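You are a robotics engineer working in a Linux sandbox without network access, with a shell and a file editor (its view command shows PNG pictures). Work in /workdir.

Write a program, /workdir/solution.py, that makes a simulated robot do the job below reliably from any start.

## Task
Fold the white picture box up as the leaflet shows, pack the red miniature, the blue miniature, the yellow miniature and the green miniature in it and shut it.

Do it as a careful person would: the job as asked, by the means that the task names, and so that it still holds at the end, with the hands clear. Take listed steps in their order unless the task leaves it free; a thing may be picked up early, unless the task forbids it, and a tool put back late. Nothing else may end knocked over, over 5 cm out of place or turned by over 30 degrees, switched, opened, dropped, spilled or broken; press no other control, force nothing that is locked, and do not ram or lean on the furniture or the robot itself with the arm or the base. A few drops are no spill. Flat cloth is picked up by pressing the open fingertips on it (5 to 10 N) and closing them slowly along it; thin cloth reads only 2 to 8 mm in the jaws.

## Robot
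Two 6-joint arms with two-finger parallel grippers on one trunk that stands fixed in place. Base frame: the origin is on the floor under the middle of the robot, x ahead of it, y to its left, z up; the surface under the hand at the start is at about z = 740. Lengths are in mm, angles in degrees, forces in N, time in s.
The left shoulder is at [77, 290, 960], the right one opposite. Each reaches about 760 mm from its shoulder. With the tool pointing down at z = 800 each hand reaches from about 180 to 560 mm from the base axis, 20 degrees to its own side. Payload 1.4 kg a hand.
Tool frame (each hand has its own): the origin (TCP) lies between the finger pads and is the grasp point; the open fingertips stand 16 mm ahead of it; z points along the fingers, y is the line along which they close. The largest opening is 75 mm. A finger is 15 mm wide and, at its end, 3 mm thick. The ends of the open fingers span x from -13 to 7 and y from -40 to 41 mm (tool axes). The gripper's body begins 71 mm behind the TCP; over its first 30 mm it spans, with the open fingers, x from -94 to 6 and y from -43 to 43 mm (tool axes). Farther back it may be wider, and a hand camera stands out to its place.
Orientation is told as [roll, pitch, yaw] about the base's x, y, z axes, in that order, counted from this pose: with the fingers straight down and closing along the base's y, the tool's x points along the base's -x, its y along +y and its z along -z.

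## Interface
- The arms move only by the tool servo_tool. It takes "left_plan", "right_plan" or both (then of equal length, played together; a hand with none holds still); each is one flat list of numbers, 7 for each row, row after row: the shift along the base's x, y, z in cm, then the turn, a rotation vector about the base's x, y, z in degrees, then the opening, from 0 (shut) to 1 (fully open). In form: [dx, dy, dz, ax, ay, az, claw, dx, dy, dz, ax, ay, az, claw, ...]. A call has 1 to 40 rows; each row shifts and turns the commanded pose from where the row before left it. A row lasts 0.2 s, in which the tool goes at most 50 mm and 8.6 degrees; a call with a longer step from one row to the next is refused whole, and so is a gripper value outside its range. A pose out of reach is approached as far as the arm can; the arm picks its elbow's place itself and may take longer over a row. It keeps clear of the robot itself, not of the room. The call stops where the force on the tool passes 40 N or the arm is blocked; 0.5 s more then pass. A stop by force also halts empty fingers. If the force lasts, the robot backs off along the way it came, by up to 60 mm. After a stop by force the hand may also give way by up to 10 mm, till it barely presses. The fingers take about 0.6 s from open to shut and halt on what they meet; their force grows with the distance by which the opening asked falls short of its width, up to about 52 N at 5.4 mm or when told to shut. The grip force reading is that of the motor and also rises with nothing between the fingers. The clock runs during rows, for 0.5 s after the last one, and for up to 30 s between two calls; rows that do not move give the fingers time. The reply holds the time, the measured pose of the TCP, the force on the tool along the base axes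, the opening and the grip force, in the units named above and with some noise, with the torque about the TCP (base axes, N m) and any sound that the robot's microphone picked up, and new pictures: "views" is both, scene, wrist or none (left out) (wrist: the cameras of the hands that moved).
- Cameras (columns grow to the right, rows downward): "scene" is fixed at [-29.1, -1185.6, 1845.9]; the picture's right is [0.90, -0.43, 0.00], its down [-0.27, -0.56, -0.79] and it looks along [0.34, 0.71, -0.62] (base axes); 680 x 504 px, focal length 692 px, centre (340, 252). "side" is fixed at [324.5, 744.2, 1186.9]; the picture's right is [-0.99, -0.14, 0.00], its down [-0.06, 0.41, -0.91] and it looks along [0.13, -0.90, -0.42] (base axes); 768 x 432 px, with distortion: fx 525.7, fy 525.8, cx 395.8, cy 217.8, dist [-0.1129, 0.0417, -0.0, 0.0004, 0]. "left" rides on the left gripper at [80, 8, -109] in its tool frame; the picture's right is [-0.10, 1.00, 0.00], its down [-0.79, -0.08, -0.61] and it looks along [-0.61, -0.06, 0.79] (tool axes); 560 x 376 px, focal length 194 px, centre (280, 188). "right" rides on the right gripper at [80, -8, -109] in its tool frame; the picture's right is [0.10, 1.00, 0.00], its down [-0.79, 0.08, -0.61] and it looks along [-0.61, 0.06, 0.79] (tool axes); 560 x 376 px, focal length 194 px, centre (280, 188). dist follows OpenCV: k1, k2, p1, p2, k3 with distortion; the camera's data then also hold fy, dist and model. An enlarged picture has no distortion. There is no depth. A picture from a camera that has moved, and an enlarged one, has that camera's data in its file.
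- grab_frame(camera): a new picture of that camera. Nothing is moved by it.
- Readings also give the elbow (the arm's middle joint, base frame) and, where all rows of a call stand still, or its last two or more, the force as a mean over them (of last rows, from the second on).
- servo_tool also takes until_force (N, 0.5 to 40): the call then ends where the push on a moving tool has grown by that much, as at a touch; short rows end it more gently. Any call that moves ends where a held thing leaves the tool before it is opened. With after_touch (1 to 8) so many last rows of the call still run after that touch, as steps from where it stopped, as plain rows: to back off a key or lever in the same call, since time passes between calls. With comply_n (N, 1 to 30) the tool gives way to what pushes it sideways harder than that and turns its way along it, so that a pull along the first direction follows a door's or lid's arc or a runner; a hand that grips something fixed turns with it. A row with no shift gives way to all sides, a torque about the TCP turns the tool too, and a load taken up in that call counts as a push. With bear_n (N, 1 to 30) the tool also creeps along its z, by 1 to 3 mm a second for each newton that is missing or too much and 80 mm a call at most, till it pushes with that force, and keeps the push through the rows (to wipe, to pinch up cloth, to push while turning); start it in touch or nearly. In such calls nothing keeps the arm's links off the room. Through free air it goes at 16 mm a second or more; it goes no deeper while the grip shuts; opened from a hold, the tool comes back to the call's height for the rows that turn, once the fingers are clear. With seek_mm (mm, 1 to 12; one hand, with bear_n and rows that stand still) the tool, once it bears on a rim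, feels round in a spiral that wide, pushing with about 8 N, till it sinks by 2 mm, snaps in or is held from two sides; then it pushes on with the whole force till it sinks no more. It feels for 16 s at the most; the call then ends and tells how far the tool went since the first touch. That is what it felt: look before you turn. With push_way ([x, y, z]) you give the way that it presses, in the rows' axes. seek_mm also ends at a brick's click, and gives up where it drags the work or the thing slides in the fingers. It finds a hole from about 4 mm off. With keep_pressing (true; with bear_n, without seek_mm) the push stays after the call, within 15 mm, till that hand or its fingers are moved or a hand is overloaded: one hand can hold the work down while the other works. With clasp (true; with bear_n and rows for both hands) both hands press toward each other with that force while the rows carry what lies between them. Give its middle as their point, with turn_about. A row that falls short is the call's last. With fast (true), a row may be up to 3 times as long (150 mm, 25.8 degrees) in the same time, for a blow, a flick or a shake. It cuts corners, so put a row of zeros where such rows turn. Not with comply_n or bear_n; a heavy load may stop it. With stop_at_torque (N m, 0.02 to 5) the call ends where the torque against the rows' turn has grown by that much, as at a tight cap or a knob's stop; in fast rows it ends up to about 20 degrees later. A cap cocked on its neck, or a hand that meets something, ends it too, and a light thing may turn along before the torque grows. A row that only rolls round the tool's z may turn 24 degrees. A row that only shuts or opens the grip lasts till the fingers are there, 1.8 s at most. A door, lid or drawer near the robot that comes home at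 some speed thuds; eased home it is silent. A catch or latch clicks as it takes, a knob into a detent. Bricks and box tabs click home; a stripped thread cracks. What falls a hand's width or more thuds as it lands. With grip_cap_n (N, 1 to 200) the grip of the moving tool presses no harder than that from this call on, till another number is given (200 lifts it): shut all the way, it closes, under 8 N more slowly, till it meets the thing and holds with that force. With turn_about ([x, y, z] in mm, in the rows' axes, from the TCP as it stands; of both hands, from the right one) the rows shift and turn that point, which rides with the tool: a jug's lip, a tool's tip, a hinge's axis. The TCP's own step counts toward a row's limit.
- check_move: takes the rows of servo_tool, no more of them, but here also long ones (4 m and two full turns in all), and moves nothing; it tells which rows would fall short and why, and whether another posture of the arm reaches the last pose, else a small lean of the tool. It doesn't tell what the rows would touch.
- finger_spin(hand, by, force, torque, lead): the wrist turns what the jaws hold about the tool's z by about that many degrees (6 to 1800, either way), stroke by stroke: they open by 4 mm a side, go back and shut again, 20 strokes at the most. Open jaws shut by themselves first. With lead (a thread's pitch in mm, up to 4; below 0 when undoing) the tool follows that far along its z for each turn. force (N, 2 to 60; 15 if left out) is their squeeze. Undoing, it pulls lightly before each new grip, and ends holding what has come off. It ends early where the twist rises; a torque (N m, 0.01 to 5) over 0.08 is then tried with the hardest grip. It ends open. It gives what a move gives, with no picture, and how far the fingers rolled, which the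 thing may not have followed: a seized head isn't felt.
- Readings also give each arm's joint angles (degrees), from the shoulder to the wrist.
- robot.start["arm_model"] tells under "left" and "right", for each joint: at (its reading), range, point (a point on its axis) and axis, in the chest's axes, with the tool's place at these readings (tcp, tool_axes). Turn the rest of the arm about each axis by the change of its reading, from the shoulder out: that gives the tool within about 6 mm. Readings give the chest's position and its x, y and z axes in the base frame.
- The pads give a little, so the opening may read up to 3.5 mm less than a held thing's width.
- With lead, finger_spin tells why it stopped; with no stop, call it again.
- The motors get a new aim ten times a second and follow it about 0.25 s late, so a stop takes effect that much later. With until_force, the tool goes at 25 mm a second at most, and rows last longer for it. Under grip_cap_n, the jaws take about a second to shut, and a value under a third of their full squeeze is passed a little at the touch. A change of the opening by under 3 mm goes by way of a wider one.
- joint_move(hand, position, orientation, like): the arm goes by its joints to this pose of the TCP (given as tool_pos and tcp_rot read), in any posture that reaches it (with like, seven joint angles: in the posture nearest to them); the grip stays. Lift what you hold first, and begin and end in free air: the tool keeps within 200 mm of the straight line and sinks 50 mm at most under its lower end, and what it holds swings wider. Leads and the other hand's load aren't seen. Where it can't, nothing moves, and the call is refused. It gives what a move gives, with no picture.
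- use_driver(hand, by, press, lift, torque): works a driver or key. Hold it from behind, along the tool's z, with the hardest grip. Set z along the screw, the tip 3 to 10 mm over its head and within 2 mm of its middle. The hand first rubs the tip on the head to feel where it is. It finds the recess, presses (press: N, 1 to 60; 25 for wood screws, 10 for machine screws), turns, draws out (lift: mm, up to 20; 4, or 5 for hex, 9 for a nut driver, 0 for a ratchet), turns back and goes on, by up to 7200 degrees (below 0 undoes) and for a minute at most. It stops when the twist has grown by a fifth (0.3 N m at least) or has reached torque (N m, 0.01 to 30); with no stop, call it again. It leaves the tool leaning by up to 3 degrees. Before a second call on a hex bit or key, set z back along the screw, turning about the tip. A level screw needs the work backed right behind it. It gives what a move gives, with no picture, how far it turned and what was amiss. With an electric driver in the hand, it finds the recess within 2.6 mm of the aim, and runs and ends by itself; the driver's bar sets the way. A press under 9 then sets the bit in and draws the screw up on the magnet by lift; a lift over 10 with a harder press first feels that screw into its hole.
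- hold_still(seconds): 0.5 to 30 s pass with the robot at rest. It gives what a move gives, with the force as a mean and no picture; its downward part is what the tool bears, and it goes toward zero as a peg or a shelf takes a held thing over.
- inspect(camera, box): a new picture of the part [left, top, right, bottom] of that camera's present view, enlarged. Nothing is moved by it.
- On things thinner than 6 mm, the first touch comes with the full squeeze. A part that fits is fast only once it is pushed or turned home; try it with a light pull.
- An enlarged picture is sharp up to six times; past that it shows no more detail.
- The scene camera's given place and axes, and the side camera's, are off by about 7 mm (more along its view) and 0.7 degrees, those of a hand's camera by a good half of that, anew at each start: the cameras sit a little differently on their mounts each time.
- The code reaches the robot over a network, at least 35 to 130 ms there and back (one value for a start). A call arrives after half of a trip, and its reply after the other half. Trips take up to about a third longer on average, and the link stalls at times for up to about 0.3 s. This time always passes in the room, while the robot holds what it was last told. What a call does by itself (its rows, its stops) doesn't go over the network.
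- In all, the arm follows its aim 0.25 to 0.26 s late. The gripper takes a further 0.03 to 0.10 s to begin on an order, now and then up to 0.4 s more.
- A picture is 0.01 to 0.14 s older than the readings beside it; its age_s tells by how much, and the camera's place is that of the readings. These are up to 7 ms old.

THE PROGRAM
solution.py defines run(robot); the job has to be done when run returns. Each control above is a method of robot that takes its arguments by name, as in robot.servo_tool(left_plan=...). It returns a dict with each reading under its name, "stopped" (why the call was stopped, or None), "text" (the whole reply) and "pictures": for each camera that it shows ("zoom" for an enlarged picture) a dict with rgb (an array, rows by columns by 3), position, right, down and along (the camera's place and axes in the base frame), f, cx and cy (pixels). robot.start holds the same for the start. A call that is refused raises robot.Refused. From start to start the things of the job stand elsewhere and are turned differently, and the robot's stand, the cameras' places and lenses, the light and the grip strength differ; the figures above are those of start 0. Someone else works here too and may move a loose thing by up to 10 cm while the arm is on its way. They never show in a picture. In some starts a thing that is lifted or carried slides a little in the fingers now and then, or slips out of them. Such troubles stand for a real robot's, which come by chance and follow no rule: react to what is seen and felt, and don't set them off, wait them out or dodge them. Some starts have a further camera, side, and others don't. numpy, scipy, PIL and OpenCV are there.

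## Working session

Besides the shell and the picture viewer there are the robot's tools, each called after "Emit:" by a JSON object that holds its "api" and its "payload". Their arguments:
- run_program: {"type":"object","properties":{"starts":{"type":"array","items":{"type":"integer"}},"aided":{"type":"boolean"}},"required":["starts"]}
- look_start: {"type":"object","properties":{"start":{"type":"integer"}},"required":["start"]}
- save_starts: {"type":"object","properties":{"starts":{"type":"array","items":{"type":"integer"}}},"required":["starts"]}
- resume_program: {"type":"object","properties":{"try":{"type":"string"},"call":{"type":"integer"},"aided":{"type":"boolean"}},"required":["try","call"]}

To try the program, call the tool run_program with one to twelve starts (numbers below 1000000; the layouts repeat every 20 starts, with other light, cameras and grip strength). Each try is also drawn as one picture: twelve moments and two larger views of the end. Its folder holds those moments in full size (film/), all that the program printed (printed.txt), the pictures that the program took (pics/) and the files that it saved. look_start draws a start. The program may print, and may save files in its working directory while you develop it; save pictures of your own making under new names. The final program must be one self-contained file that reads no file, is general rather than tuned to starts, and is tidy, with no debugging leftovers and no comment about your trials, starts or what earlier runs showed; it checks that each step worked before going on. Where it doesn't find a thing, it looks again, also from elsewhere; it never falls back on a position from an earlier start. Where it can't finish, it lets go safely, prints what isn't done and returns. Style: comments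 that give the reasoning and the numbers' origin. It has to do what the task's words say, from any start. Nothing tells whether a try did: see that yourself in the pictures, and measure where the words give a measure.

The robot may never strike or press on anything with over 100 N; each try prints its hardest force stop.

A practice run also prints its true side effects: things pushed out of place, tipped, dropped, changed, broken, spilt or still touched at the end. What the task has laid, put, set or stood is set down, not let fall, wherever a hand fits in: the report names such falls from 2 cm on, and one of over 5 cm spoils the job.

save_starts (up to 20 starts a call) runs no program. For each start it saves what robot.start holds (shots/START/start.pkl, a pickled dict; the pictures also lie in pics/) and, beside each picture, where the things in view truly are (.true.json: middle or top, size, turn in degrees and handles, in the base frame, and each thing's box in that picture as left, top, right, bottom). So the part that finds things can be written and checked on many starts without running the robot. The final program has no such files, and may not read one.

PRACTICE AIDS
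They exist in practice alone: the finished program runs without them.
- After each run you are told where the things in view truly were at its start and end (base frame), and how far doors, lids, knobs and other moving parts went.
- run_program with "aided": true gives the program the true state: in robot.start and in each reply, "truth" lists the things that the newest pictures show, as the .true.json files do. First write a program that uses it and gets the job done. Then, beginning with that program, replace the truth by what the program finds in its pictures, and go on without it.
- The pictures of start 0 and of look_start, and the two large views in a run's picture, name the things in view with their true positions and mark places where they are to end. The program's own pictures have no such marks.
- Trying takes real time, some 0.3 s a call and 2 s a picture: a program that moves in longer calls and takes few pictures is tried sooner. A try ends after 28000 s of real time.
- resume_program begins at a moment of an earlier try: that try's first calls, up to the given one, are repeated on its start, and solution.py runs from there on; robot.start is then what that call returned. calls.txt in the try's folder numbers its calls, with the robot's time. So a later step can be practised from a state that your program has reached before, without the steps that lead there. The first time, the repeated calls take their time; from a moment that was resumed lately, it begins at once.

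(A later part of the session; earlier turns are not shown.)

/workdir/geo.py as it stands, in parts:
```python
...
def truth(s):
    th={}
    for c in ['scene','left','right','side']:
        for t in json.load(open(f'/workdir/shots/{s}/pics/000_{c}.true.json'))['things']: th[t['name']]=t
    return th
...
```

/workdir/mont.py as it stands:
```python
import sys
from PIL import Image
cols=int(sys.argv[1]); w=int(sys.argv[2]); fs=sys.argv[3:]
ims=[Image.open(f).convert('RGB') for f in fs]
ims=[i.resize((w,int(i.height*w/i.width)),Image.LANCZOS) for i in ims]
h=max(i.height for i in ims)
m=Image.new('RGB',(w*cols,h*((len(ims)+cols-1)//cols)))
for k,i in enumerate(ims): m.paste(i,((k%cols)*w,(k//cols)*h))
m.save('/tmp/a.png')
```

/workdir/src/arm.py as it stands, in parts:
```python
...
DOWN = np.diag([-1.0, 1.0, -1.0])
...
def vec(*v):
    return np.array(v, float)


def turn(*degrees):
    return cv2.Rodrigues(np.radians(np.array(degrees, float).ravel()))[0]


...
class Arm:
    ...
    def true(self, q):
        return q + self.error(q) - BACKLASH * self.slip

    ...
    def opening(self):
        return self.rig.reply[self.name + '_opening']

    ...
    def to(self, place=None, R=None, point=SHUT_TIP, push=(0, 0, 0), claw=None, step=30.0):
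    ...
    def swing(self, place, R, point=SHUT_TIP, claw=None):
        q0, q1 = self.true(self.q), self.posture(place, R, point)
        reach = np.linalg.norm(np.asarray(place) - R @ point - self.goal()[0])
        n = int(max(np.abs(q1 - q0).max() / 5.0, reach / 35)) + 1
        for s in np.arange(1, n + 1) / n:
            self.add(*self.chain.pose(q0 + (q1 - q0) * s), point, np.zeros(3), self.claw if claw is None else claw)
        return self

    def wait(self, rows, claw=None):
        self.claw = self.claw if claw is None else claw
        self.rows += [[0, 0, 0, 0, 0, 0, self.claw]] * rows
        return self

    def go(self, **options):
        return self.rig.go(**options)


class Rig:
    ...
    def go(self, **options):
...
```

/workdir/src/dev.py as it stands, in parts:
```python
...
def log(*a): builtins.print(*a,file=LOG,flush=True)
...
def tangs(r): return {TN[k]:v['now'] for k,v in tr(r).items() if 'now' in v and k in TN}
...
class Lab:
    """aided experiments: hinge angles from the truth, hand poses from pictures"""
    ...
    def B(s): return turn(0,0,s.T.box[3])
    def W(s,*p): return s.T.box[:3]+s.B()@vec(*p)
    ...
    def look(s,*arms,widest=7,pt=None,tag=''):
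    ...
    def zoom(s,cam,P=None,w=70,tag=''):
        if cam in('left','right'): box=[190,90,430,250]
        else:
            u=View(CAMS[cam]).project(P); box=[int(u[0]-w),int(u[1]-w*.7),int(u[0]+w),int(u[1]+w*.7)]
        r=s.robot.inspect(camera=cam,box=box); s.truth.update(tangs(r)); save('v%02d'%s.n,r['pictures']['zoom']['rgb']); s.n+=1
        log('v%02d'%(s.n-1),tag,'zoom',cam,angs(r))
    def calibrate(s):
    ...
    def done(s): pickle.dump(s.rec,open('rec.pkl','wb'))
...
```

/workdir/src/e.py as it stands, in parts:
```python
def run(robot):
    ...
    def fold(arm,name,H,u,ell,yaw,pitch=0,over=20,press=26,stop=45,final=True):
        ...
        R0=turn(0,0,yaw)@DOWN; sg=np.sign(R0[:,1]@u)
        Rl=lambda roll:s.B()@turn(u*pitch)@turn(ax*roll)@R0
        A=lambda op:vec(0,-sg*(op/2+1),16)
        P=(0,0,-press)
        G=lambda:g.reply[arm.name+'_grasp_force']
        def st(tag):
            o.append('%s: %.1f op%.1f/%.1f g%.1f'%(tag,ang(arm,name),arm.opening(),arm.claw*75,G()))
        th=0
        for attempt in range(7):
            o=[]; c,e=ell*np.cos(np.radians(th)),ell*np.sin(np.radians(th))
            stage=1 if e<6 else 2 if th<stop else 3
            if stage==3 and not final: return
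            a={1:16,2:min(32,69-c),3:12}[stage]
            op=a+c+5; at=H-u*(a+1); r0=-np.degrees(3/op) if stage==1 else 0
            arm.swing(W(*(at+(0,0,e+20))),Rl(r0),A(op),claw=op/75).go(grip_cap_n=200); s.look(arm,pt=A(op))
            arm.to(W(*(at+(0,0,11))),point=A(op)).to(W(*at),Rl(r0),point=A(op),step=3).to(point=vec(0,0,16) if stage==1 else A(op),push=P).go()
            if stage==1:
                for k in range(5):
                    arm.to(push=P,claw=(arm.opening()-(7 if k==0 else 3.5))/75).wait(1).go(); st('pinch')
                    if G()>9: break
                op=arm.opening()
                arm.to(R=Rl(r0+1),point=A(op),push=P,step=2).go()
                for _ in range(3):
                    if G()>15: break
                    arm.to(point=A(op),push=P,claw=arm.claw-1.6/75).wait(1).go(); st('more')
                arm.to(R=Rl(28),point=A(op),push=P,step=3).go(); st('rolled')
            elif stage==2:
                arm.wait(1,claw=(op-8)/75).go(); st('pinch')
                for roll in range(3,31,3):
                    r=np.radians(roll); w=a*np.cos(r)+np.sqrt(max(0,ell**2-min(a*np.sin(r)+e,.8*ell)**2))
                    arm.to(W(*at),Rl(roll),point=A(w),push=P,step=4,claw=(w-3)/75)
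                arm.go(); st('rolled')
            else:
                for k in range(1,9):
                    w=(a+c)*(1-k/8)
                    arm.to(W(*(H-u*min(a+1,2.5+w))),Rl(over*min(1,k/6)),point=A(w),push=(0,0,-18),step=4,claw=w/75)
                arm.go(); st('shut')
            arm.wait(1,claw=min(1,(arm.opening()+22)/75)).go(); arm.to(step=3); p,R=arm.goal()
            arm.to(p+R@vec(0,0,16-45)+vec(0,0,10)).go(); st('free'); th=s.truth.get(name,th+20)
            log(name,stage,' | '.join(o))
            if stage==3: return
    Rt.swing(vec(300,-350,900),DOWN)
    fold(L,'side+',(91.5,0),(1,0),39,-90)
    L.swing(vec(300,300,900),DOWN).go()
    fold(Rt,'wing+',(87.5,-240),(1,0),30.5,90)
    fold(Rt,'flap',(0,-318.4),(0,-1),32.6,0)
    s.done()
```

```bash
cd /workdir; for s in 4 12 11; do echo == $s; grep -v '^  >> $' $(./last $s)/log.txt | grep -v '^v' | cut -c1-300; done
```

```text
== 4
side+ 1 pinch: 0.3 op53.5/52.8 g4.6 | pinch: 0.2 op52.8/50.0 g12.8 | more: 1.5 op51.4/48.4 g15.4 | rolled: 0.1 op47.5/48.4 g0.0 | free: 0.1 op69.6/69.5 g0.0
side+ 1 pinch: 0.0 op53.5/52.3 g7.2 | pinch: 0.1 op52.3/50.0 g9.5 | more: 1.6 op51.6/48.4 g18.3 | rolled: 0.1 op47.0/48.4 g0.1 | free: 0.1 op69.1/69.0 g0.0
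side+ 1 pinch: 0.0 op54.5/52.8 g9.1 | more: 1.8 op54.2/51.2 g15.5 | rolled: 0.1 op50.4/51.2 g0.1 | free: 0.1 op72.5/72.4 g0.0
side+ 1 pinch: -0.0 op54.7/53.0 g9.6 | more: 1.4 op54.7/51.4 g15.8 | rolled: 0.1 op50.6/51.4 g0.1 | free: 0.1 op72.7/72.6 g0.1
side+ 1 pinch: 0.1 op53.8/52.5 g7.7 | pinch: 0.1 op53.0/50.3 g12.7 | more: 1.8 op52.1/48.7 g16.5 | rolled: 0.1 op48.0/48.7 g0.0 | free: 0.1 op70.1/70.0 g0.0
side+ 1 pinch: 0.0 op54.5/52.5 g10.1 | more: 0.9 op54.2/50.9 g15.3 | rolled: 0.1 op50.4/50.9 g0.0 | free: 0.1 op72.5/72.4 g0.1
side+ 1 pinch: 0.0 op54.7/53.0 g9.3 | more: 1.1 op54.5/51.4 g15.5 | rolled: 0.1 op50.6/51.4 g0.1 | free: 0.1 op72.7/72.6 g0.1
wing+ 1 pinch: 0.2 op45.4/44.6 g3.4 | pinch: 0.4 op44.4/41.9 g12.2 | more: 2.8 op44.2/40.3 g21.0 | rolled: 0.2 op39.4/40.3 g0.0 | free: 0.3 op61.2/61.4 g0.1
wing+ 1 pinch: 0.1 op45.8/43.9 g10.6 | more: 2.1 op45.6/42.3 g15.4 | rolled: 0.9 op41.8/42.3 g0.1 | free: 0.9 op63.6/63.8 g0.0
wing+ 1 pinch: 0.7 op45.1/44.4 g4.1 | pinch: 0.8 op43.7/41.6 g13.6 | more: 2.8 op43.7/40.0 g13.2 | more: 3.6 op40.8/38.4 g12.8 | more: 3.7 op40.8/36.8 g21.4 | rolled: 43.4 op37.9/36.8 g4.9 | free: 16.7 op59.8/59.9 g0.1
wing+ 2 pinch: 17.0 op60.7/58.2 g16.1 | rolled: 67.8 op43.2/43.0 g0.1 | free: 31.4 op65.3/65.2 g0.1
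wing+ 2 pinch: 31.6 op58.3/55.0 g16.1 | rolled: 58.4 op43.7/43.0 g0.0 | free: 31.8 op65.5/65.7 g0.1
wing+ 2 pinch: 32.4 op56.9/54.9 g12.1 | rolled: 63.9 op43.2/43.0 g0.2 | free: 32.9 op65.3/65.2 g0.2
wing+ 2 pinch: 37.5 op56.4/54.6 g8.3 | rolled: 76.9 op43.2/43.0 g0.0 | free: 38.2 op65.3/65.2 g0.2
  >> right hand out of reach, approached as far as the arm can: row 11 (row 11: the arm would meet the robot's body; short by 3.0 mm and 1.0 degrees)
flap 1 pinch: 0.5 op46.6/46.0 g3.2 | pinch: 0.6 op45.6/43.1 g10.6 | more: 3.1 op43.2/41.5 g9.4 | more: 3.2 op42.7/39.9 g14.3 | more: 3.8 op40.6/38.3 g9.6 | rolled: 2.5 op37.9/38.3 g0.1 | free: 2.5 op60.0/59.9 g0.0
flap 1 pinch: 2.6 op48.0/46.8 g6.3 | pinch: 3.1 op46.1/44.5 g11.7 | more: 4.1 op46.1/42.9 g11.0 | more: 5.4 op42.5/41.3 g8.0 | more: 5.4 op42.5/39.7 g8.1 | rolled: 2.8 op38.9/39.7 g0.0 | free: 2.9 op61.0/60.9 g0.2
flap 1 pinch: 2.9 op47.5/46.8 g3.9 | pinch: 3.0 op46.3/44.0 g10.4 | more: 5.8 op43.7/42.4 g7.6 | more: 5.8 op43.7/40.8 g7.9 | more: 6.4 op41.3/39.2 g8.8 | rolled: 5.3 op38.9/39.2 g0.1 | free: 5.3 op60.7/60.9 g0.1
flap 1 pinch: 5.3 op48.2/46.5 g10.3 | more: 7.0 op46.3/44.9 g5.6 | more: 7.3 op45.6/43.3 g12.8 | more: 8.2 op43.0/41.7 g7.6 | rolled: 5.9 op40.8/41.7 g0.0 | free: 6.0 op62.6/62.8 g0.0
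flap 1 pinch: 6.0 op48.0/46.3 g9.0 | pinch: 6.4 op46.3/44.5 g11.6 | more: 8.2 op46.1/42.9 g11.6 | more: 9.1 op42.7/41.3 g8.3 | more: 9.1 op42.5/39.7 g8.3 | rolled: 6.6 op38.6/39.7 g0.0 | free: 6.6 op60.7/60.6 g0.0
flap 1 pinch: 6.6 op47.8/46.5 g6.8 | pinch: 6.7 op46.6/44.3 g10.9 | more: 9.4 op43.9/42.7 g7.4 | more: 9.4 op43.9/41.1 g7.4 | more: 10.3 op41.5/39.5 g9.0 | rolled: 8.7 op38.9/39.5 g0.0 | free: 8.7 op61.0/60.9 g0.2
flap 1 pinch: 7.4 op47.3/45.8 g8.9 | pinch: 7.6 op45.1/43.8 g9.3 | more: 9.5 op44.9/42.2 g9.3 | more: 10.4 op42.2/40.6 g7.3 | more: 10.7 op40.8/39.0 g9.0 | rolled: 10.3 op38.4/39.0 g0.0 | free: 10.3 op60.2/60.4 g0.0
== 12
== 11
side+ 1 pinch: 0.0 op54.2/52.8 g6.7 | pinch: 0.0 op52.1/50.7 g6.6 | pinch: 0.1 op50.4/48.6 g13.0 | more: 0.6 op50.4/47.0 g11.9 | more: 1.2 op47.2/45.4 g9.5 | more: 1.4 op46.9/43.8 g15.5 | rolled: 2.2 op43.0/43.8 g0.1 | free: 2.2 op65.1/65.0 g0.0
side+ 1 pinch: 2.0 op53.9/52.8 g6.1 | pinch: 2.1 op51.1/50.4 g5.9 | pinch: 2.1 op50.0/47.6 g9.6 | more: 3.9 op49.0/46.0 g18.5 | rolled: 39.9 op46.5/46.0 g2.6 | free: 14.0 op68.6/68.5 g0.0
side+ 2 pinch: 14.2 op69.3/66.0 g15.3 | rolled: 61.2 op54.2/53.9 g0.1 | free: 27.1 op74.9/75.0 g0.1
side+ 2 pinch: 27.7 op65.8/63.7 g10.3 | rolled: 66.3 op49.0/48.1 g4.0 | free: 33.8 op71.0/71.0 g0.1
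  >> stopped in row 10 (left hand): the force on the tool passed its limit at 40 N (the readings are from after the stop); the commanded pose is now the measured one
side+ 2 pinch: 34.0 op63.3/61.4 g13.2 | rolled: 66.8 op48.3/48.1 g0.9 | free: 34.5 op70.3/70.3 g0.1
  >> stopped in row 1 (left hand): the force on the tool passed its limit at 40 N (the readings are from after the stop); the commanded pose is now the measured one
side+ 2 pinch: 33.1 op66.8/61.1 g0.1 | rolled: 70.5 op47.9/48.1 g0.0 | free: 35.2 op70.0/69.9 g0.1
side+ 2 pinch: 37.6 op62.6/60.9 g9.1 | rolled: 83.2 op47.9/48.1 g0.0 | free: 40.0 op70.0/69.9 g0.1
wing+ 1 pinch: 0.2 op45.5/44.8 g4.0 | pinch: 0.2 op43.4/42.0 g5.6 | pinch: 0.1 op42.3/39.9 g16.9 | rolled: 0.4 op38.5/39.9 g0.2 | free: 0.4 op60.5/60.5 g0.1
  >> stopped in row 1 (right hand): the arm was blocked (hand on something outside); the commanded pose is now the measured one
wing+ 1 pinch: 0.4 op45.1/44.1 g5.3 | pinch: 0.4 op43.0/41.6 g6.9 | pinch: 0.5 op41.3/39.5 g11.1 | more: 2.0 op41.3/37.9 g10.6 | more: 3.0 op38.8/36.3 g13.8 | more: 3.0 op38.8/34.7 g14.3 | rolled: 0.5 op33.9/34.7 g0.0 | free: 0.5 op55.6/55.9 g0.1
  >> stopped in row 1 (right hand): the arm was blocked (hand on something outside); the commanded pose is now the measured one
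wing+ 1 pinch: -0.4 op43.8/44.4 g0.0 | pinch: -0.4 op39.5/40.3 g0.0 | pinch: -0.4 op36.0/36.0 g0.1 | pinch: -0.4 op31.8/32.5 g0.1 | pinch: -0.4 op28.3/28.3 g0.0 | more: -0.4 op26.2/26.7 g0.0 | more: -0.3 op24.8/25.1 g0.0 | more: -0.3 op24.1/23.5 g1.0 | rolled: 0.2 op22.8/23.5 g0.1 | free: 0.3 op44.8
  >> stopped in row 1 (right hand): the arm was blocked (hand on something outside); the commanded pose is now the measured one
wing+ 1 pinch: -0.4 op43.8/44.1 g0.1 | pinch: -0.4 op40.2/40.3 g0.0 | pinch: -0.4 op36.0/36.7 g0.1 | pinch: -0.4 op32.5/32.5 g0.0 | pinch: -0.4 op28.3/29.0 g0.1 | more: -0.4 op26.9/27.4 g0.2 | more: -0.3 op25.5/25.8 g0.1 | more: -0.3 op24.5/24.2 g1.1 | rolled: 0.3 op23.1/24.2 g0.2 | free: 0.3 op45.1
  >> stopped in row 1 (right hand): the arm was blocked (hand on something outside); the commanded pose is now the measured one
wing+ 1 pinch: -0.4 op43.0/43.8 g0.0 | pinch: -0.4 op38.8/39.5 g0.0 | pinch: -0.4 op35.3/35.3 g0.0 | pinch: -0.4 op31.1/31.8 g0.0 | pinch: -0.4 op27.6/27.6 g0.0 | more: -0.4 op26.2/26.0 g0.0 | more: -0.4 op23.8/24.4 g0.0 | more: -0.4 op22.4/22.8 g0.0 | rolled: 0.2 op21.3/22.8 g0.0 | free: 0.2 op43.4
  >> stopped in row 1 (right hand): the arm was blocked (hand on something outside); the commanded pose is now the measured one
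wing+ 1 pinch: -0.4 op43.4/43.8 g0.1 | pinch: -0.3 op39.9/39.9 g0.1 | pinch: -0.3 op35.3/36.4 g0.1 | pinch: -0.3 op31.1/31.8 g0.0 | pinch: -0.3 op26.9/27.6 g0.1 | more: -0.3 op25.2/26.0 g0.1 | more: -0.3 op24.5/24.4 g0.0 | more: -0.3 op22.0/22.8 g0.0 | rolled: 0.3 op21.3/22.8 g0.1 | free: 0.4 op43.4
  >> stopped in row 1 (right hand): the arm was blocked (hand on something outside); the commanded pose is now the measured one
wing+ 1 pinch: -0.3 op43.0/43.8 g0.0 | pinch: -0.3 op38.8/39.5 g0.1 | pinch: -0.3 op35.3/35.3 g0.1 | pinch: -0.3 op31.1/31.8 g0.1 | pinch: -0.3 op27.6/27.6 g0.0 | more: -0.3 op25.5/26.0 g0.1 | more: -0.3 op24.1/24.4 g0.1 | more: -0.3 op22.0/22.8 g0.1 | rolled: 0.3 op21.3/22.8 g0.0 | free: 0.3 op43.0
flap 1 pinch: 0.2 op45.1/45.5 g0.1 | pinch: 0.2 op43.4/41.6 g8.3 | pinch: 0.2 op40.6/39.9 g6.6 | pinch: 0.2 op38.1/37.1 g7.8 | pinch: 0.4 op36.8/34.6 g15.7 | more: 1.3 op36.8/33.0 g15.2 | rolled: 15.8 op34.6/33.0 g2.8 | free: 13.3 op57.0/56.6 g0.0
flap 2 pinch: 13.4 op63.3/60.7 g14.8 | rolled: 81.0 op46.9/47.3 g0.1 | free: 38.7 op68.9/68.9 g0.1
  >> stopped in row 1 (right hand): the force on the tool passed its limit at 40 N (the readings are from after the stop); the commanded pose is now the measured one
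flap 2 pinch: 38.8 op57.7/54.4 g2.6 | rolled: 38.7 op42.7/44.3 g0.2 | free: 38.7 op64.8/64.7 g0.1
flap 2 pinch: 39.4 op56.0/54.4 g7.1 | rolled: 70.6 op45.5/44.3 g6.7 | free: 39.1 op67.5/67.5 g0.0
flap 2 pinch: 40.3 op54.9/54.3 g3.6 | rolled: 73.0 op44.1/44.3 g0.0 | free: 39.1 op65.8/66.1 g0.1
flap 2 pinch: 42.5 op54.9/54.3 g4.4 | rolled: 39.1 op43.0/44.3 g0.1 | free: 39.1 op65.1/65.0 g0.0
flap 2 pinch: 41.8 op54.9/54.3 g5.6 | rolled: 65.8 op44.4/44.3 g1.0 | free: 39.1 op66.5/66.4 g0.1
```

```bash
cd /workdir
python3 - <<'E'
s=open('/workdir/src/e.py').read()
s=s.replace("arm.to(R=Rl(28),point=A(op),push=P,step=3).go(); st('rolled')","""for roll in range(3,26,3):
                    arm.to(R=Rl(roll),point=A(op),push=P,step=1.2).go(); st(roll)
                    if G()<.5: break""")
s=s.replace("stop=45","stop=30").replace("stage=1 if e<6","stage=1 if e<3")
a=s.index("                for k in range(1,9):"); b=s.index("            arm.wait(1,claw=min(1,(arm.opening()+22)")
s=s[:a]+"""                arm.wait(1,claw=(op-8)/75).go(); st('pinch')
                for roll,w in ((10,48),(20,40),(25,30),(30,20),(35,10),(40,0),(50,0),(58,0)):
                    arm.to(W(*(H-u*min(a+1,3+w))),Rl(roll),point=A(w),push=(0,0,-20),step=3,claw=w/75).go(); st(roll)
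                s.zoom('scene',W(*H))
                if name=='side+': g.reply=robot.hold_still(seconds=25); st('held')
"""+s[b:]
s=s.replace("3:12}","3:25}").replace("    fold(Rt,'wing+',(87.5,-240),(1,0),30.5,90)\n    fold(Rt,'flap',(0,-318.4),(0,-1),32.6,0)\n","    fold(Rt,'wing+',(87.5,-240),(1,0),30.5,90)\n    g.reply=robot.hold_still(seconds=25); s.zoom('scene',W(0,-100,0),w=130)\n")
open('/workdir/src/e.py','w').write(s)
E
./mk 5
```

```text
dry ok
```

Emit:
{"api": "run_program", "payload": {"starts": [5], "aided": true}}

```text
start 5: the program ran to its end; ended at 270 s after 258 calls; force stops 0; side effects: none; picture: runs/034_start5/film.png
truly, at the start (base frame, mm): white picture box middle [312.0, 2.0, 741.0], turned -174.0 degrees; red miniature middle [540.0, 29.0, 754.0], turned -92.0 degrees; white picture box inside top [312.0, 1.0, 743.0], turned -174.0 degrees; blue miniature middle [533.0, -53.0, 754.0], turned -97.0 degrees; yellow miniature middle [526.0, -135.0, 754.0], turned -94.0 degrees; green miniature middle [519.0, -216.0, 754.0], turned -98.0 degrees; white picture box front wall middle [299.0, 118.0, 741.0], turned to -0.0 degrees (shut 90.0, open 0.0); white picture box lid middle [336.0, -224.0, 741.0], turned to 0.0 degrees (shut 90.0, open 0.0); white picture box wall top middle [297.0, 141.0, 741.0], turned to 0.0 degrees (shut 90.0, open 0.0); white picture box inner wall middle [294.0, 163.0, 741.0], turned to 0.0 degrees (shut 90.0, open 0.0); white picture box left lid wing middle [438.0, -215.0, 741.0], turned to 0.0 degrees (shut 90.0, open 0.0); white picture box left front ear middle [409.0, 131.0, 741.0], turned to 0.0 degrees (shut 90.0, open 0.0); white picture box lid flap middle [348.0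, -330.0, 741.0], turned to 0.0 degrees (shut 90.0, open 0.0); white picture box back wall middle [324.0, -113.0, 741.0], turned to -0.0 degrees (shut 90.0, open 0.0); white picture box right lid wing middle [235.0, -237.0, 741.0], turned to 0.0 degrees (shut 90.0, open 0.0); white picture box right front ear middle [189.0, 107.0, 741.0], turned to 0.0 degrees (shut 90.0, open 0.0)
truly, at the end (base frame, mm): white picture box middle [315.0, -1.0, 742.0], turned -172.0 degrees; red miniature middle [540.0, 29.0, 754.0], turned -92.0 degrees; white picture box inside top [315.0, -3.0, 743.0], turned -172.0 degrees; blue miniature middle [533.0, -53.0, 754.0], turned -97.0 degrees; yellow miniature middle [526.0, -135.0, 754.0], turned -94.0 degrees; green miniature middle [523.0, -215.0, 754.0], turned -97.0 degrees; white picture box left lid wing middle [447.0, -215.0, 742.0], turned to 0.4 degrees (shut 90.0, open 0.0); white picture box lid middle [346.0, -227.0, 741.0], turned to 0.2 degrees (shut 90.0, open 0.0); white picture box left back ear middle [437.0, -101.0, 753.0], turned to 0.6 degrees (shut 90.0, open 0.0); white picture box lid flap middle [361.0, -332.0, 742.0], turned to 0.5 degrees (shut 90.0, open 0.0); white picture box back wall middle [331.0, -117.0, 742.0], turned to -0.2 degrees (shut 90.0, open 0.0); drying board middle [529.0, -94.0, 743.0], turned -95.0 degrees; white picture box right lid wing middle [246.0, -243.0, 742.0], turned to 0.0 degrees (shut 90.0, open 0.0); white picture box inner wall middle [293.0, 159.0, 742.0], turned to -0.0 degrees (shut 90.0, open 0.0); white picture box wall top middle [296.0, 136.0, 742.0], turned to -0.0 degrees (shut 90.0, open 0.0); white picture box left side middle [422.0, 13.0, 753.0], turned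 to 35.9 degrees (shut 90.0, open 0.0)
truly, parts that move: white picture box front wall turns from 90 (shut) to 0 (open) degrees: -0 at the start, -0 to 0.3 on the way, 0.3 at the end; white picture box lid turns from 90 (shut) to 0 (open) degrees: 0 at the start, 0 to 0.3 on the way, 0.2 at the end; white picture box wall top turns from 90 (shut) to 0 (open) degrees: 0 at the start, 0 to 0 on the way, -0 at the end; white picture box inner wall turns from 90 (shut) to 0 (open) degrees: 0 at the start, 0 to 0 on the way, -0 at the end; white picture box left lid wing turns from 90 (shut) to 0 (open) degrees: 0 at the start, 0 to 13.9 on the way, 0.4 at the end; white picture box left front ear turns from 90 (shut) to 0 (open) degrees: 0 at the start, 0 to 0 on the way, 0 at the end; white picture box lid flap turns from 90 (shut) to 0 (open) degrees: 0 at the start, 0 to 0.5 on the way, 0.5 at the end; white picture box back wall turns from 90 (shut) to 0 (open) degrees: -0 at the start, -0.4 to 0.3 on the way, -0.2 at the end
```

```bash
cd /workdir; for s in 5; do grep -v '^  >> $' $(./last $s)/log.txt | grep -v '^v.*fit' | sed 's/pinch/p/g; s/ op[0-9.]*\/[0-9.]*//g' | cut -c1-400; done
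```

```text
side+ 1 p: -0.0 g9.4 | more: 1.2 g16.5 | 3: 7.3 g15.2 | 6: 11.4 g13.3 | 9: 0.1 g0.0 | free: 0.1 g0.0
side+ 1 p: 0.1 g6.8 | p: 0.1 g15.4 | more: 1.4 g14.6 | more: 1.8 g10.4 | more: 2.3 g14.8 | 3: 7.8 g13.3 | 6: 10.8 g11.9 | 9: 0.1 g10.7 | 12: 0.1 g0.1 | free: 0.1 g0.2
side+ 1 p: 0.0 g10.3 | more: 1.4 g17.0 | 3: 7.4 g15.0 | 6: 11.1 g14.1 | 9: 0.1 g0.1 | free: 0.1 g0.0
side+ 1 p: 0.1 g6.8 | p: 0.1 g12.3 | more: 1.6 g16.8 | 3: 8.1 g14.4 | 6: 11.6 g13.5 | 9: 0.1 g13.0 | 12: 0.1 g0.0 | free: 0.1 g0.1
side+ 1 p: 0.1 g8.2 | p: 0.1 g13.0 | more: 1.9 g10.9 | more: 1.9 g20.9 | 3: 8.3 g19.2 | 6: 11.7 g18.3 | 9: 15.8 g15.4 | 12: 19.1 g15.0 | 15: 23.3 g13.0 | 18: 26.7 g11.2 | 21: 31.1 g8.2 | 24: 34.3 g6.5 | free: 11.6 g0.0
side+ 2 p: 11.8 g11.5 | rolled: 58.7 g0.0 | free: 25.7 g0.2
side+ 2 p: 26.2 g14.0 | rolled: 76.0 g0.2 | free: 36.2 g0.0
wing+ 1 p: -0.0 g10.5 | more: 1.3 g16.3 | 3: 9.8 g14.1 | 6: 0.4 g0.1 | free: 0.4 g0.1
wing+ 1 p: 0.4 g11.7 | more: 2.7 g17.4 | 3: 9.7 g16.4 | 6: 0.3 g0.1 | free: 0.3 g0.1
wing+ 1 p: 0.2 g9.0 | p: 0.2 g16.2 | 3: 9.8 g14.5 | 6: 0.4 g0.0 | free: 0.4 g0.0
wing+ 1 p: 0.3 g8.8 | p: 0.4 g16.8 | 3: 9.5 g15.1 | 6: 0.4 g0.1 | free: 0.4 g0.1
wing+ 1 p: 0.2 g8.3 | p: 0.3 g16.4 | 3: 9.3 g14.2 | 6: 0.4 g0.0 | free: 0.4 g0.1
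wing+ 1 p: 0.3 g5.2 | p: 0.3 g14.6 | more: 2.9 g12.3 | more: 2.9 g12.2 | more: 4.0 g11.4 | 3: 10.1 g9.6 | 6: 13.9 g8.1 | 9: 0.2 g0.1 | free: 0.2 g0.1
wing+ 1 p: 0.3 g5.4 | p: 0.1 g11.7 | more: 2.2 g17.2 | 3: 9.2 g15.0 | 6: 0.4 g0.0 | free: 0.4 g0.0
v20  zoom scene side+=36 box (315.0 -1.0 742.0) 8.0 t0
```

```bash
cd /workdir; sed -i 's/range(7):/range(12):/; s/if G()>15: break/if G()>18: break/; /fold(Rt,.wing/d' src/e.py; ./mk 5
```

```text
dry ok
```

Emit:
{"api": "run_program", "payload": {"starts": [5], "aided": true}}

```text
start 5: the program ran to its end; ended at 162 s after 108 calls; force stops 0; side effects: none; picture: runs/035_start5/film.png
truly, at the start (base frame, mm): white picture box middle [312.0, 2.0, 741.0], turned -174.0 degrees; red miniature middle [540.0, 29.0, 754.0], turned -92.0 degrees; white picture box inside top [312.0, 1.0, 743.0], turned -174.0 degrees; blue miniature middle [533.0, -53.0, 754.0], turned -97.0 degrees; yellow miniature middle [526.0, -135.0, 754.0], turned -94.0 degrees; green miniature middle [519.0, -216.0, 754.0], turned -98.0 degrees; white picture box front wall middle [299.0, 118.0, 741.0], turned to -0.0 degrees (shut 90.0, open 0.0); white picture box lid middle [336.0, -224.0, 741.0], turned to 0.0 degrees (shut 90.0, open 0.0); white picture box wall top middle [297.0, 141.0, 741.0], turned to 0.0 degrees (shut 90.0, open 0.0); white picture box inner wall middle [294.0, 163.0, 741.0], turned to 0.0 degrees (shut 90.0, open 0.0); white picture box left lid wing middle [438.0, -215.0, 741.0], turned to 0.0 degrees (shut 90.0, open 0.0); white picture box left front ear middle [409.0, 131.0, 741.0], turned to 0.0 degrees (shut 90.0, open 0.0); white picture box lid flap middle [348.0, -330.0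, 741.0], turned to 0.0 degrees (shut 90.0, open 0.0); white picture box back wall middle [324.0, -113.0, 741.0], turned to -0.0 degrees (shut 90.0, open 0.0); white picture box right lid wing middle [235.0, -237.0, 741.0], turned to 0.0 degrees (shut 90.0, open 0.0); white picture box right front ear middle [189.0, 107.0, 741.0], turned to 0.0 degrees (shut 90.0, open 0.0)
truly, at the end (base frame, mm): white picture box middle [258.0, -3.0, 742.0], turned -169.0 degrees; red miniature middle [540.0, 29.0, 754.0], turned -92.0 degrees; white picture box inside top [258.0, -4.0, 743.0], turned -169.0 degrees; blue miniature middle [533.0, -53.0, 754.0], turned -97.0 degrees; yellow miniature middle [526.0, -135.0, 754.0], turned -94.0 degrees; green miniature middle [519.0, -216.0, 754.0], turned -98.0 degrees; white picture box lid flap middle [323.0, -330.0, 742.0], turned to 0.0 degrees (shut 90.0, open 0.0); white picture box lid middle [302.0, -226.0, 741.0], turned to 0.0 degrees (shut 90.0, open 0.0); white picture box right lid wing middle [202.0, -248.0, 741.0], turned to 0.0 degrees (shut 90.0, open 0.0); white picture box left front ear middle [329.0, 131.0, 760.0], turned to -0.5 degrees (shut 90.0, open 0.0); white picture box inner wall middle [227.0, 156.0, 742.0], turned to -0.1 degrees (shut 90.0, open 0.0); white picture box left lid wing middle [402.0, -208.0, 742.0], turned to 0.1 degrees (shut 90.0, open 0.0); white picture box wall top middle [231.0, 134.0, 742.0], turned to -0.1 degrees (shut 90.0, open 0.0); white picture box front wall middle [235.0, 111.0, 742.0], turned to 0.4 degrees (shut 90.0, open 0.0); white picture box back wall middle [280.0, -117.0, 742.0], turned to -0.0 degrees (shut 90.0, open 0.0); white picture box right back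 ear middle [172.0, -137.0, 742.0], turned to 0.4 degrees (shut 90.0, open 0.0)
truly, parts that move: white picture box front wall turns from 90 (shut) to 0 (open) degrees: -0 at the start, -0 to 1.5 on the way, 0.4 at the end; white picture box lid turns from 90 (shut) to 0 (open) degrees: 0 at the start, -0.1 to 0 on the way, 0 at the end; white picture box wall top turns from 90 (shut) to 0 (open) degrees: 0 at the start, -0.1 to 0 on the way, -0.1 at the end; white picture box inner wall turns from 90 (shut) to 0 (open) degrees: 0 at the start, -0.1 to 0 on the way, -0.1 at the end; white picture box left lid wing turns from 90 (shut) to 0 (open) degrees: 0 at the start, 0 to 0.1 on the way, 0.1 at the end; white picture box left front ear turns from 90 (shut) to 0 (open) degrees: 0 at the start, -5.6 to 0.1 on the way, -0.5 at the end; white picture box lid flap turns from 90 (shut) to 0 (open) degrees: 0 at the start, 0 to 0 on the way, 0 at the end; white picture box back wall turns from 90 (shut) to 0 (open) degrees: -0 at the start, -0 to 0.2 on the way, -0 at the end
```

```bash
cd /workdir; for s in 5; do grep -v '^  >> $' $(./last $s)/log.txt | grep -v '^v.*fit' | sed 's/pinch/p/g; s/ op\([0-9.]*\)\/[0-9.]*/ o\1/g' | cut -c1-400; done
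```

```text
side+ 1 p: 0.0 o54.2 g8.8 | p: 0.1 o52.8 g13.9 | more: 1.5 o52.8 g13.8 | more: 2.4 o49.8 g12.9 | more: 2.7 o48.6 g15.2 | 3: 8.2 o48.2 g13.8 | 6: 11.9 o48.0 g12.8 | 9: 15.3 o47.8 g11.4 | 12: 19.3 o47.6 g9.8 | 15: 22.6 o47.4 g8.5 | 18: 5.8 o45.2 g0.1 | free: 5.8 o67.2 g0.1
side+ 2 p: 6.3 o69.4 g22.1 | rolled: 19.1 o57.6 g0.0 | free: 19.1 o74.4 g0.0
side+ 2 p: 20.1 o67.0 g10.1 | rolled: 20.0 o49.8 g0.1 | free: 20.0 o72.0 g0.1
side+ 2 p: 20.1 o68.4 g15.4 | rolled: 29.3 o49.6 g0.1 | free: 29.3 o71.6 g0.1
side+ 2 p: 29.7 o65.2 g10.5 | rolled: 59.6 o48.6 g4.0 | free: 31.1 o70.6 g0.0
v12  zoom scene side+=136 ear+=-4 heel+=-4 box (268.0 -14.0 741.0) 9.0 t0
side+ 3 p: 32.2 o57.2 g10.3 | 10: 48.9 o48.2 g0.3 | 20: 53.8 o39.8 g0.1 | 25: 56.2 o31.6 g9.9 | 30: 70.3 o22.4 g15.9 | 35: 115.7 o9.6 g2.3 | 40: 127.3 o2.0 g58.6 | 50: 135.7 o2.0 g58.0 | 58: 136.5 o2.0 g58.1 | held: 136.9 o2.0 g58.3 | free: 81.7 o24.0 g0.2
v13  zoom scene  box (258.0 -3.0 742.0) 11.0 t0
```

```bash
cd /workdir; d=$(./last 5); python3 mont.py 2 700 $d/v12.png $d/v13.png; python3 - <<'E'
import json,glob
th=json.load(open('/workdir/shots/5/pics/000_scene.true.json'))
for t in th['things']:
    if 'side' in t['name'] or t['name'].endswith('box'): print(t)
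E
```

```text
{'name': 'white picture box', 'centre': [312.0, 2.0, 741.0], 'size': [183.0, 193.0, 3.0], 'yaw': -174.0, 'tilt': 0, 'foot_top_z': [740.0, 743.0], 'box': [253, 227, 376, 308]}
{'name': 'white picture box inside', 'top': [312.0, 1.0, 743.0], 'size': [156.0, 156.0], 'yaw': -174.0}
```

View /tmp/a.png

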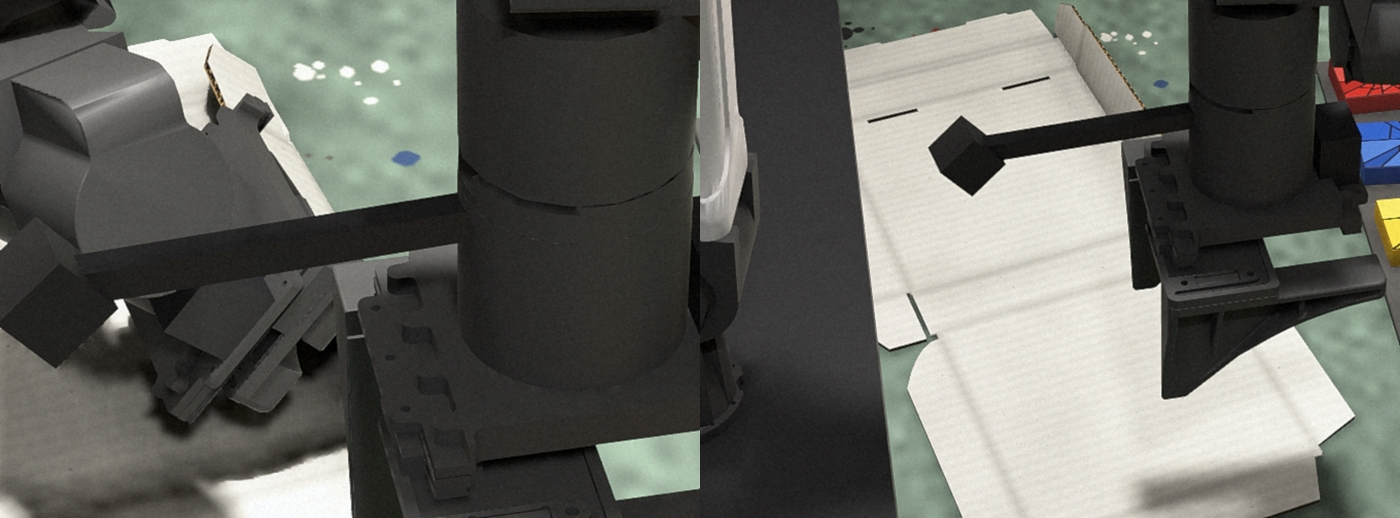

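```bash
cd /workdir; cp src/e.py src/e_fold.py
cat > src/e.py <<'E'
def run(robot):
    s=Lab(robot); s.calibrate(); L,Rt,g,W=s.L,s.R,s.g,s.W
    def ang(a,name):
        r=robot.inspect(camera=a.name,box=[100,20,460,260]); s.truth.update(tangs(r)); return tangs(r).get(name,0)
    def trial(arm,name,H,u,ell,yaw,pitch=0,press=26,bias=0,a=16,dwell=0):
        H,u=vec(*H,3),vec(*u,0); ax=np.cross(u,vec(0,0,1))
        R0=turn(0,0,yaw)@DOWN; sg=np.sign(R0[:,1]@u)
        Rl=lambda roll:s.B()@turn(ax*roll)@turn(u*pitch)@R0
        px=-6*np.sign((turn(u*pitch)@R0)[2,0]) if pitch else 0
        A=lambda op:vec(px,-sg*(op/2+1),16)
        P=(0,0,-press); G=lambda:g.reply[arm.name+'_grasp_force']
        op=a+ell+4; at=H-u*(a+1); r0=-np.degrees(2.8/op)
        arm.swing(W(*(at+(0,0,25))),Rl(r0),A(op),claw=op/75).go(grip_cap_n=200); s.look(arm,pt=A(op))
        arm.to(W(*(at+(0,0,11))),point=A(op)).to(W(*at),Rl(r0),point=A(op),step=3).to(point=vec(px,sg*bias*op/2,16),push=P).go()
        o=[]
        for k in range(5):
            arm.wait(1,claw=(arm.opening()-(6.5 if k==0 else 3))/75).go()
            if G()>8.5: break
        op=arm.opening(); o.append('%.1f o%.1f g%.1f'%(ang(arm,name),op,G()))
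        arm.to(R=Rl(r0+2),point=A(op),push=(0,0,-26),step=1).go(); o.append('%.1f g%.1f'%(ang(arm,name),G()))
        for roll in np.arange(r0+3,r0+11,1):
            arm.to(R=Rl(roll),point=A(op),push=(0,0,-26),step=1.1).go(); th=ang(arm,name); o.append('%.1f g%.1f'%(th,G()))
            if th<2.5 or th>14: break
            if dwell and th>6:
                g.reply=robot.hold_still(seconds=30); g.reply=robot.hold_still(seconds=30); o.append('held %.1f'%ang(arm,name)); break
        arm.wait(1,claw=(op+8)/75).go(); arm.to(step=3).to(W(*(at+(0,0,25))),point=A(op)).go()
        log(name,'pitch',pitch,'P',press,'bias',bias,'a',a,':',' | '.join(o),'free',ang(arm,name))
    Rt.swing(vec(300,-350,900),DOWN)
    S=(L,'side+',(91.5,50),(1,0),39,-90)
    trial(*S); trial(*S,bias=.7); trial(*S,bias=.7,press=32); trial(*S,pitch=-15); trial(*S,pitch=-30,bias=.5); trial(*S,bias=-.5); trial(*S,a=31,bias=.5);  trial(*S,dwell=1,bias=.5)
    s.done()
E
./mk 4
```

```text
dry ok
```

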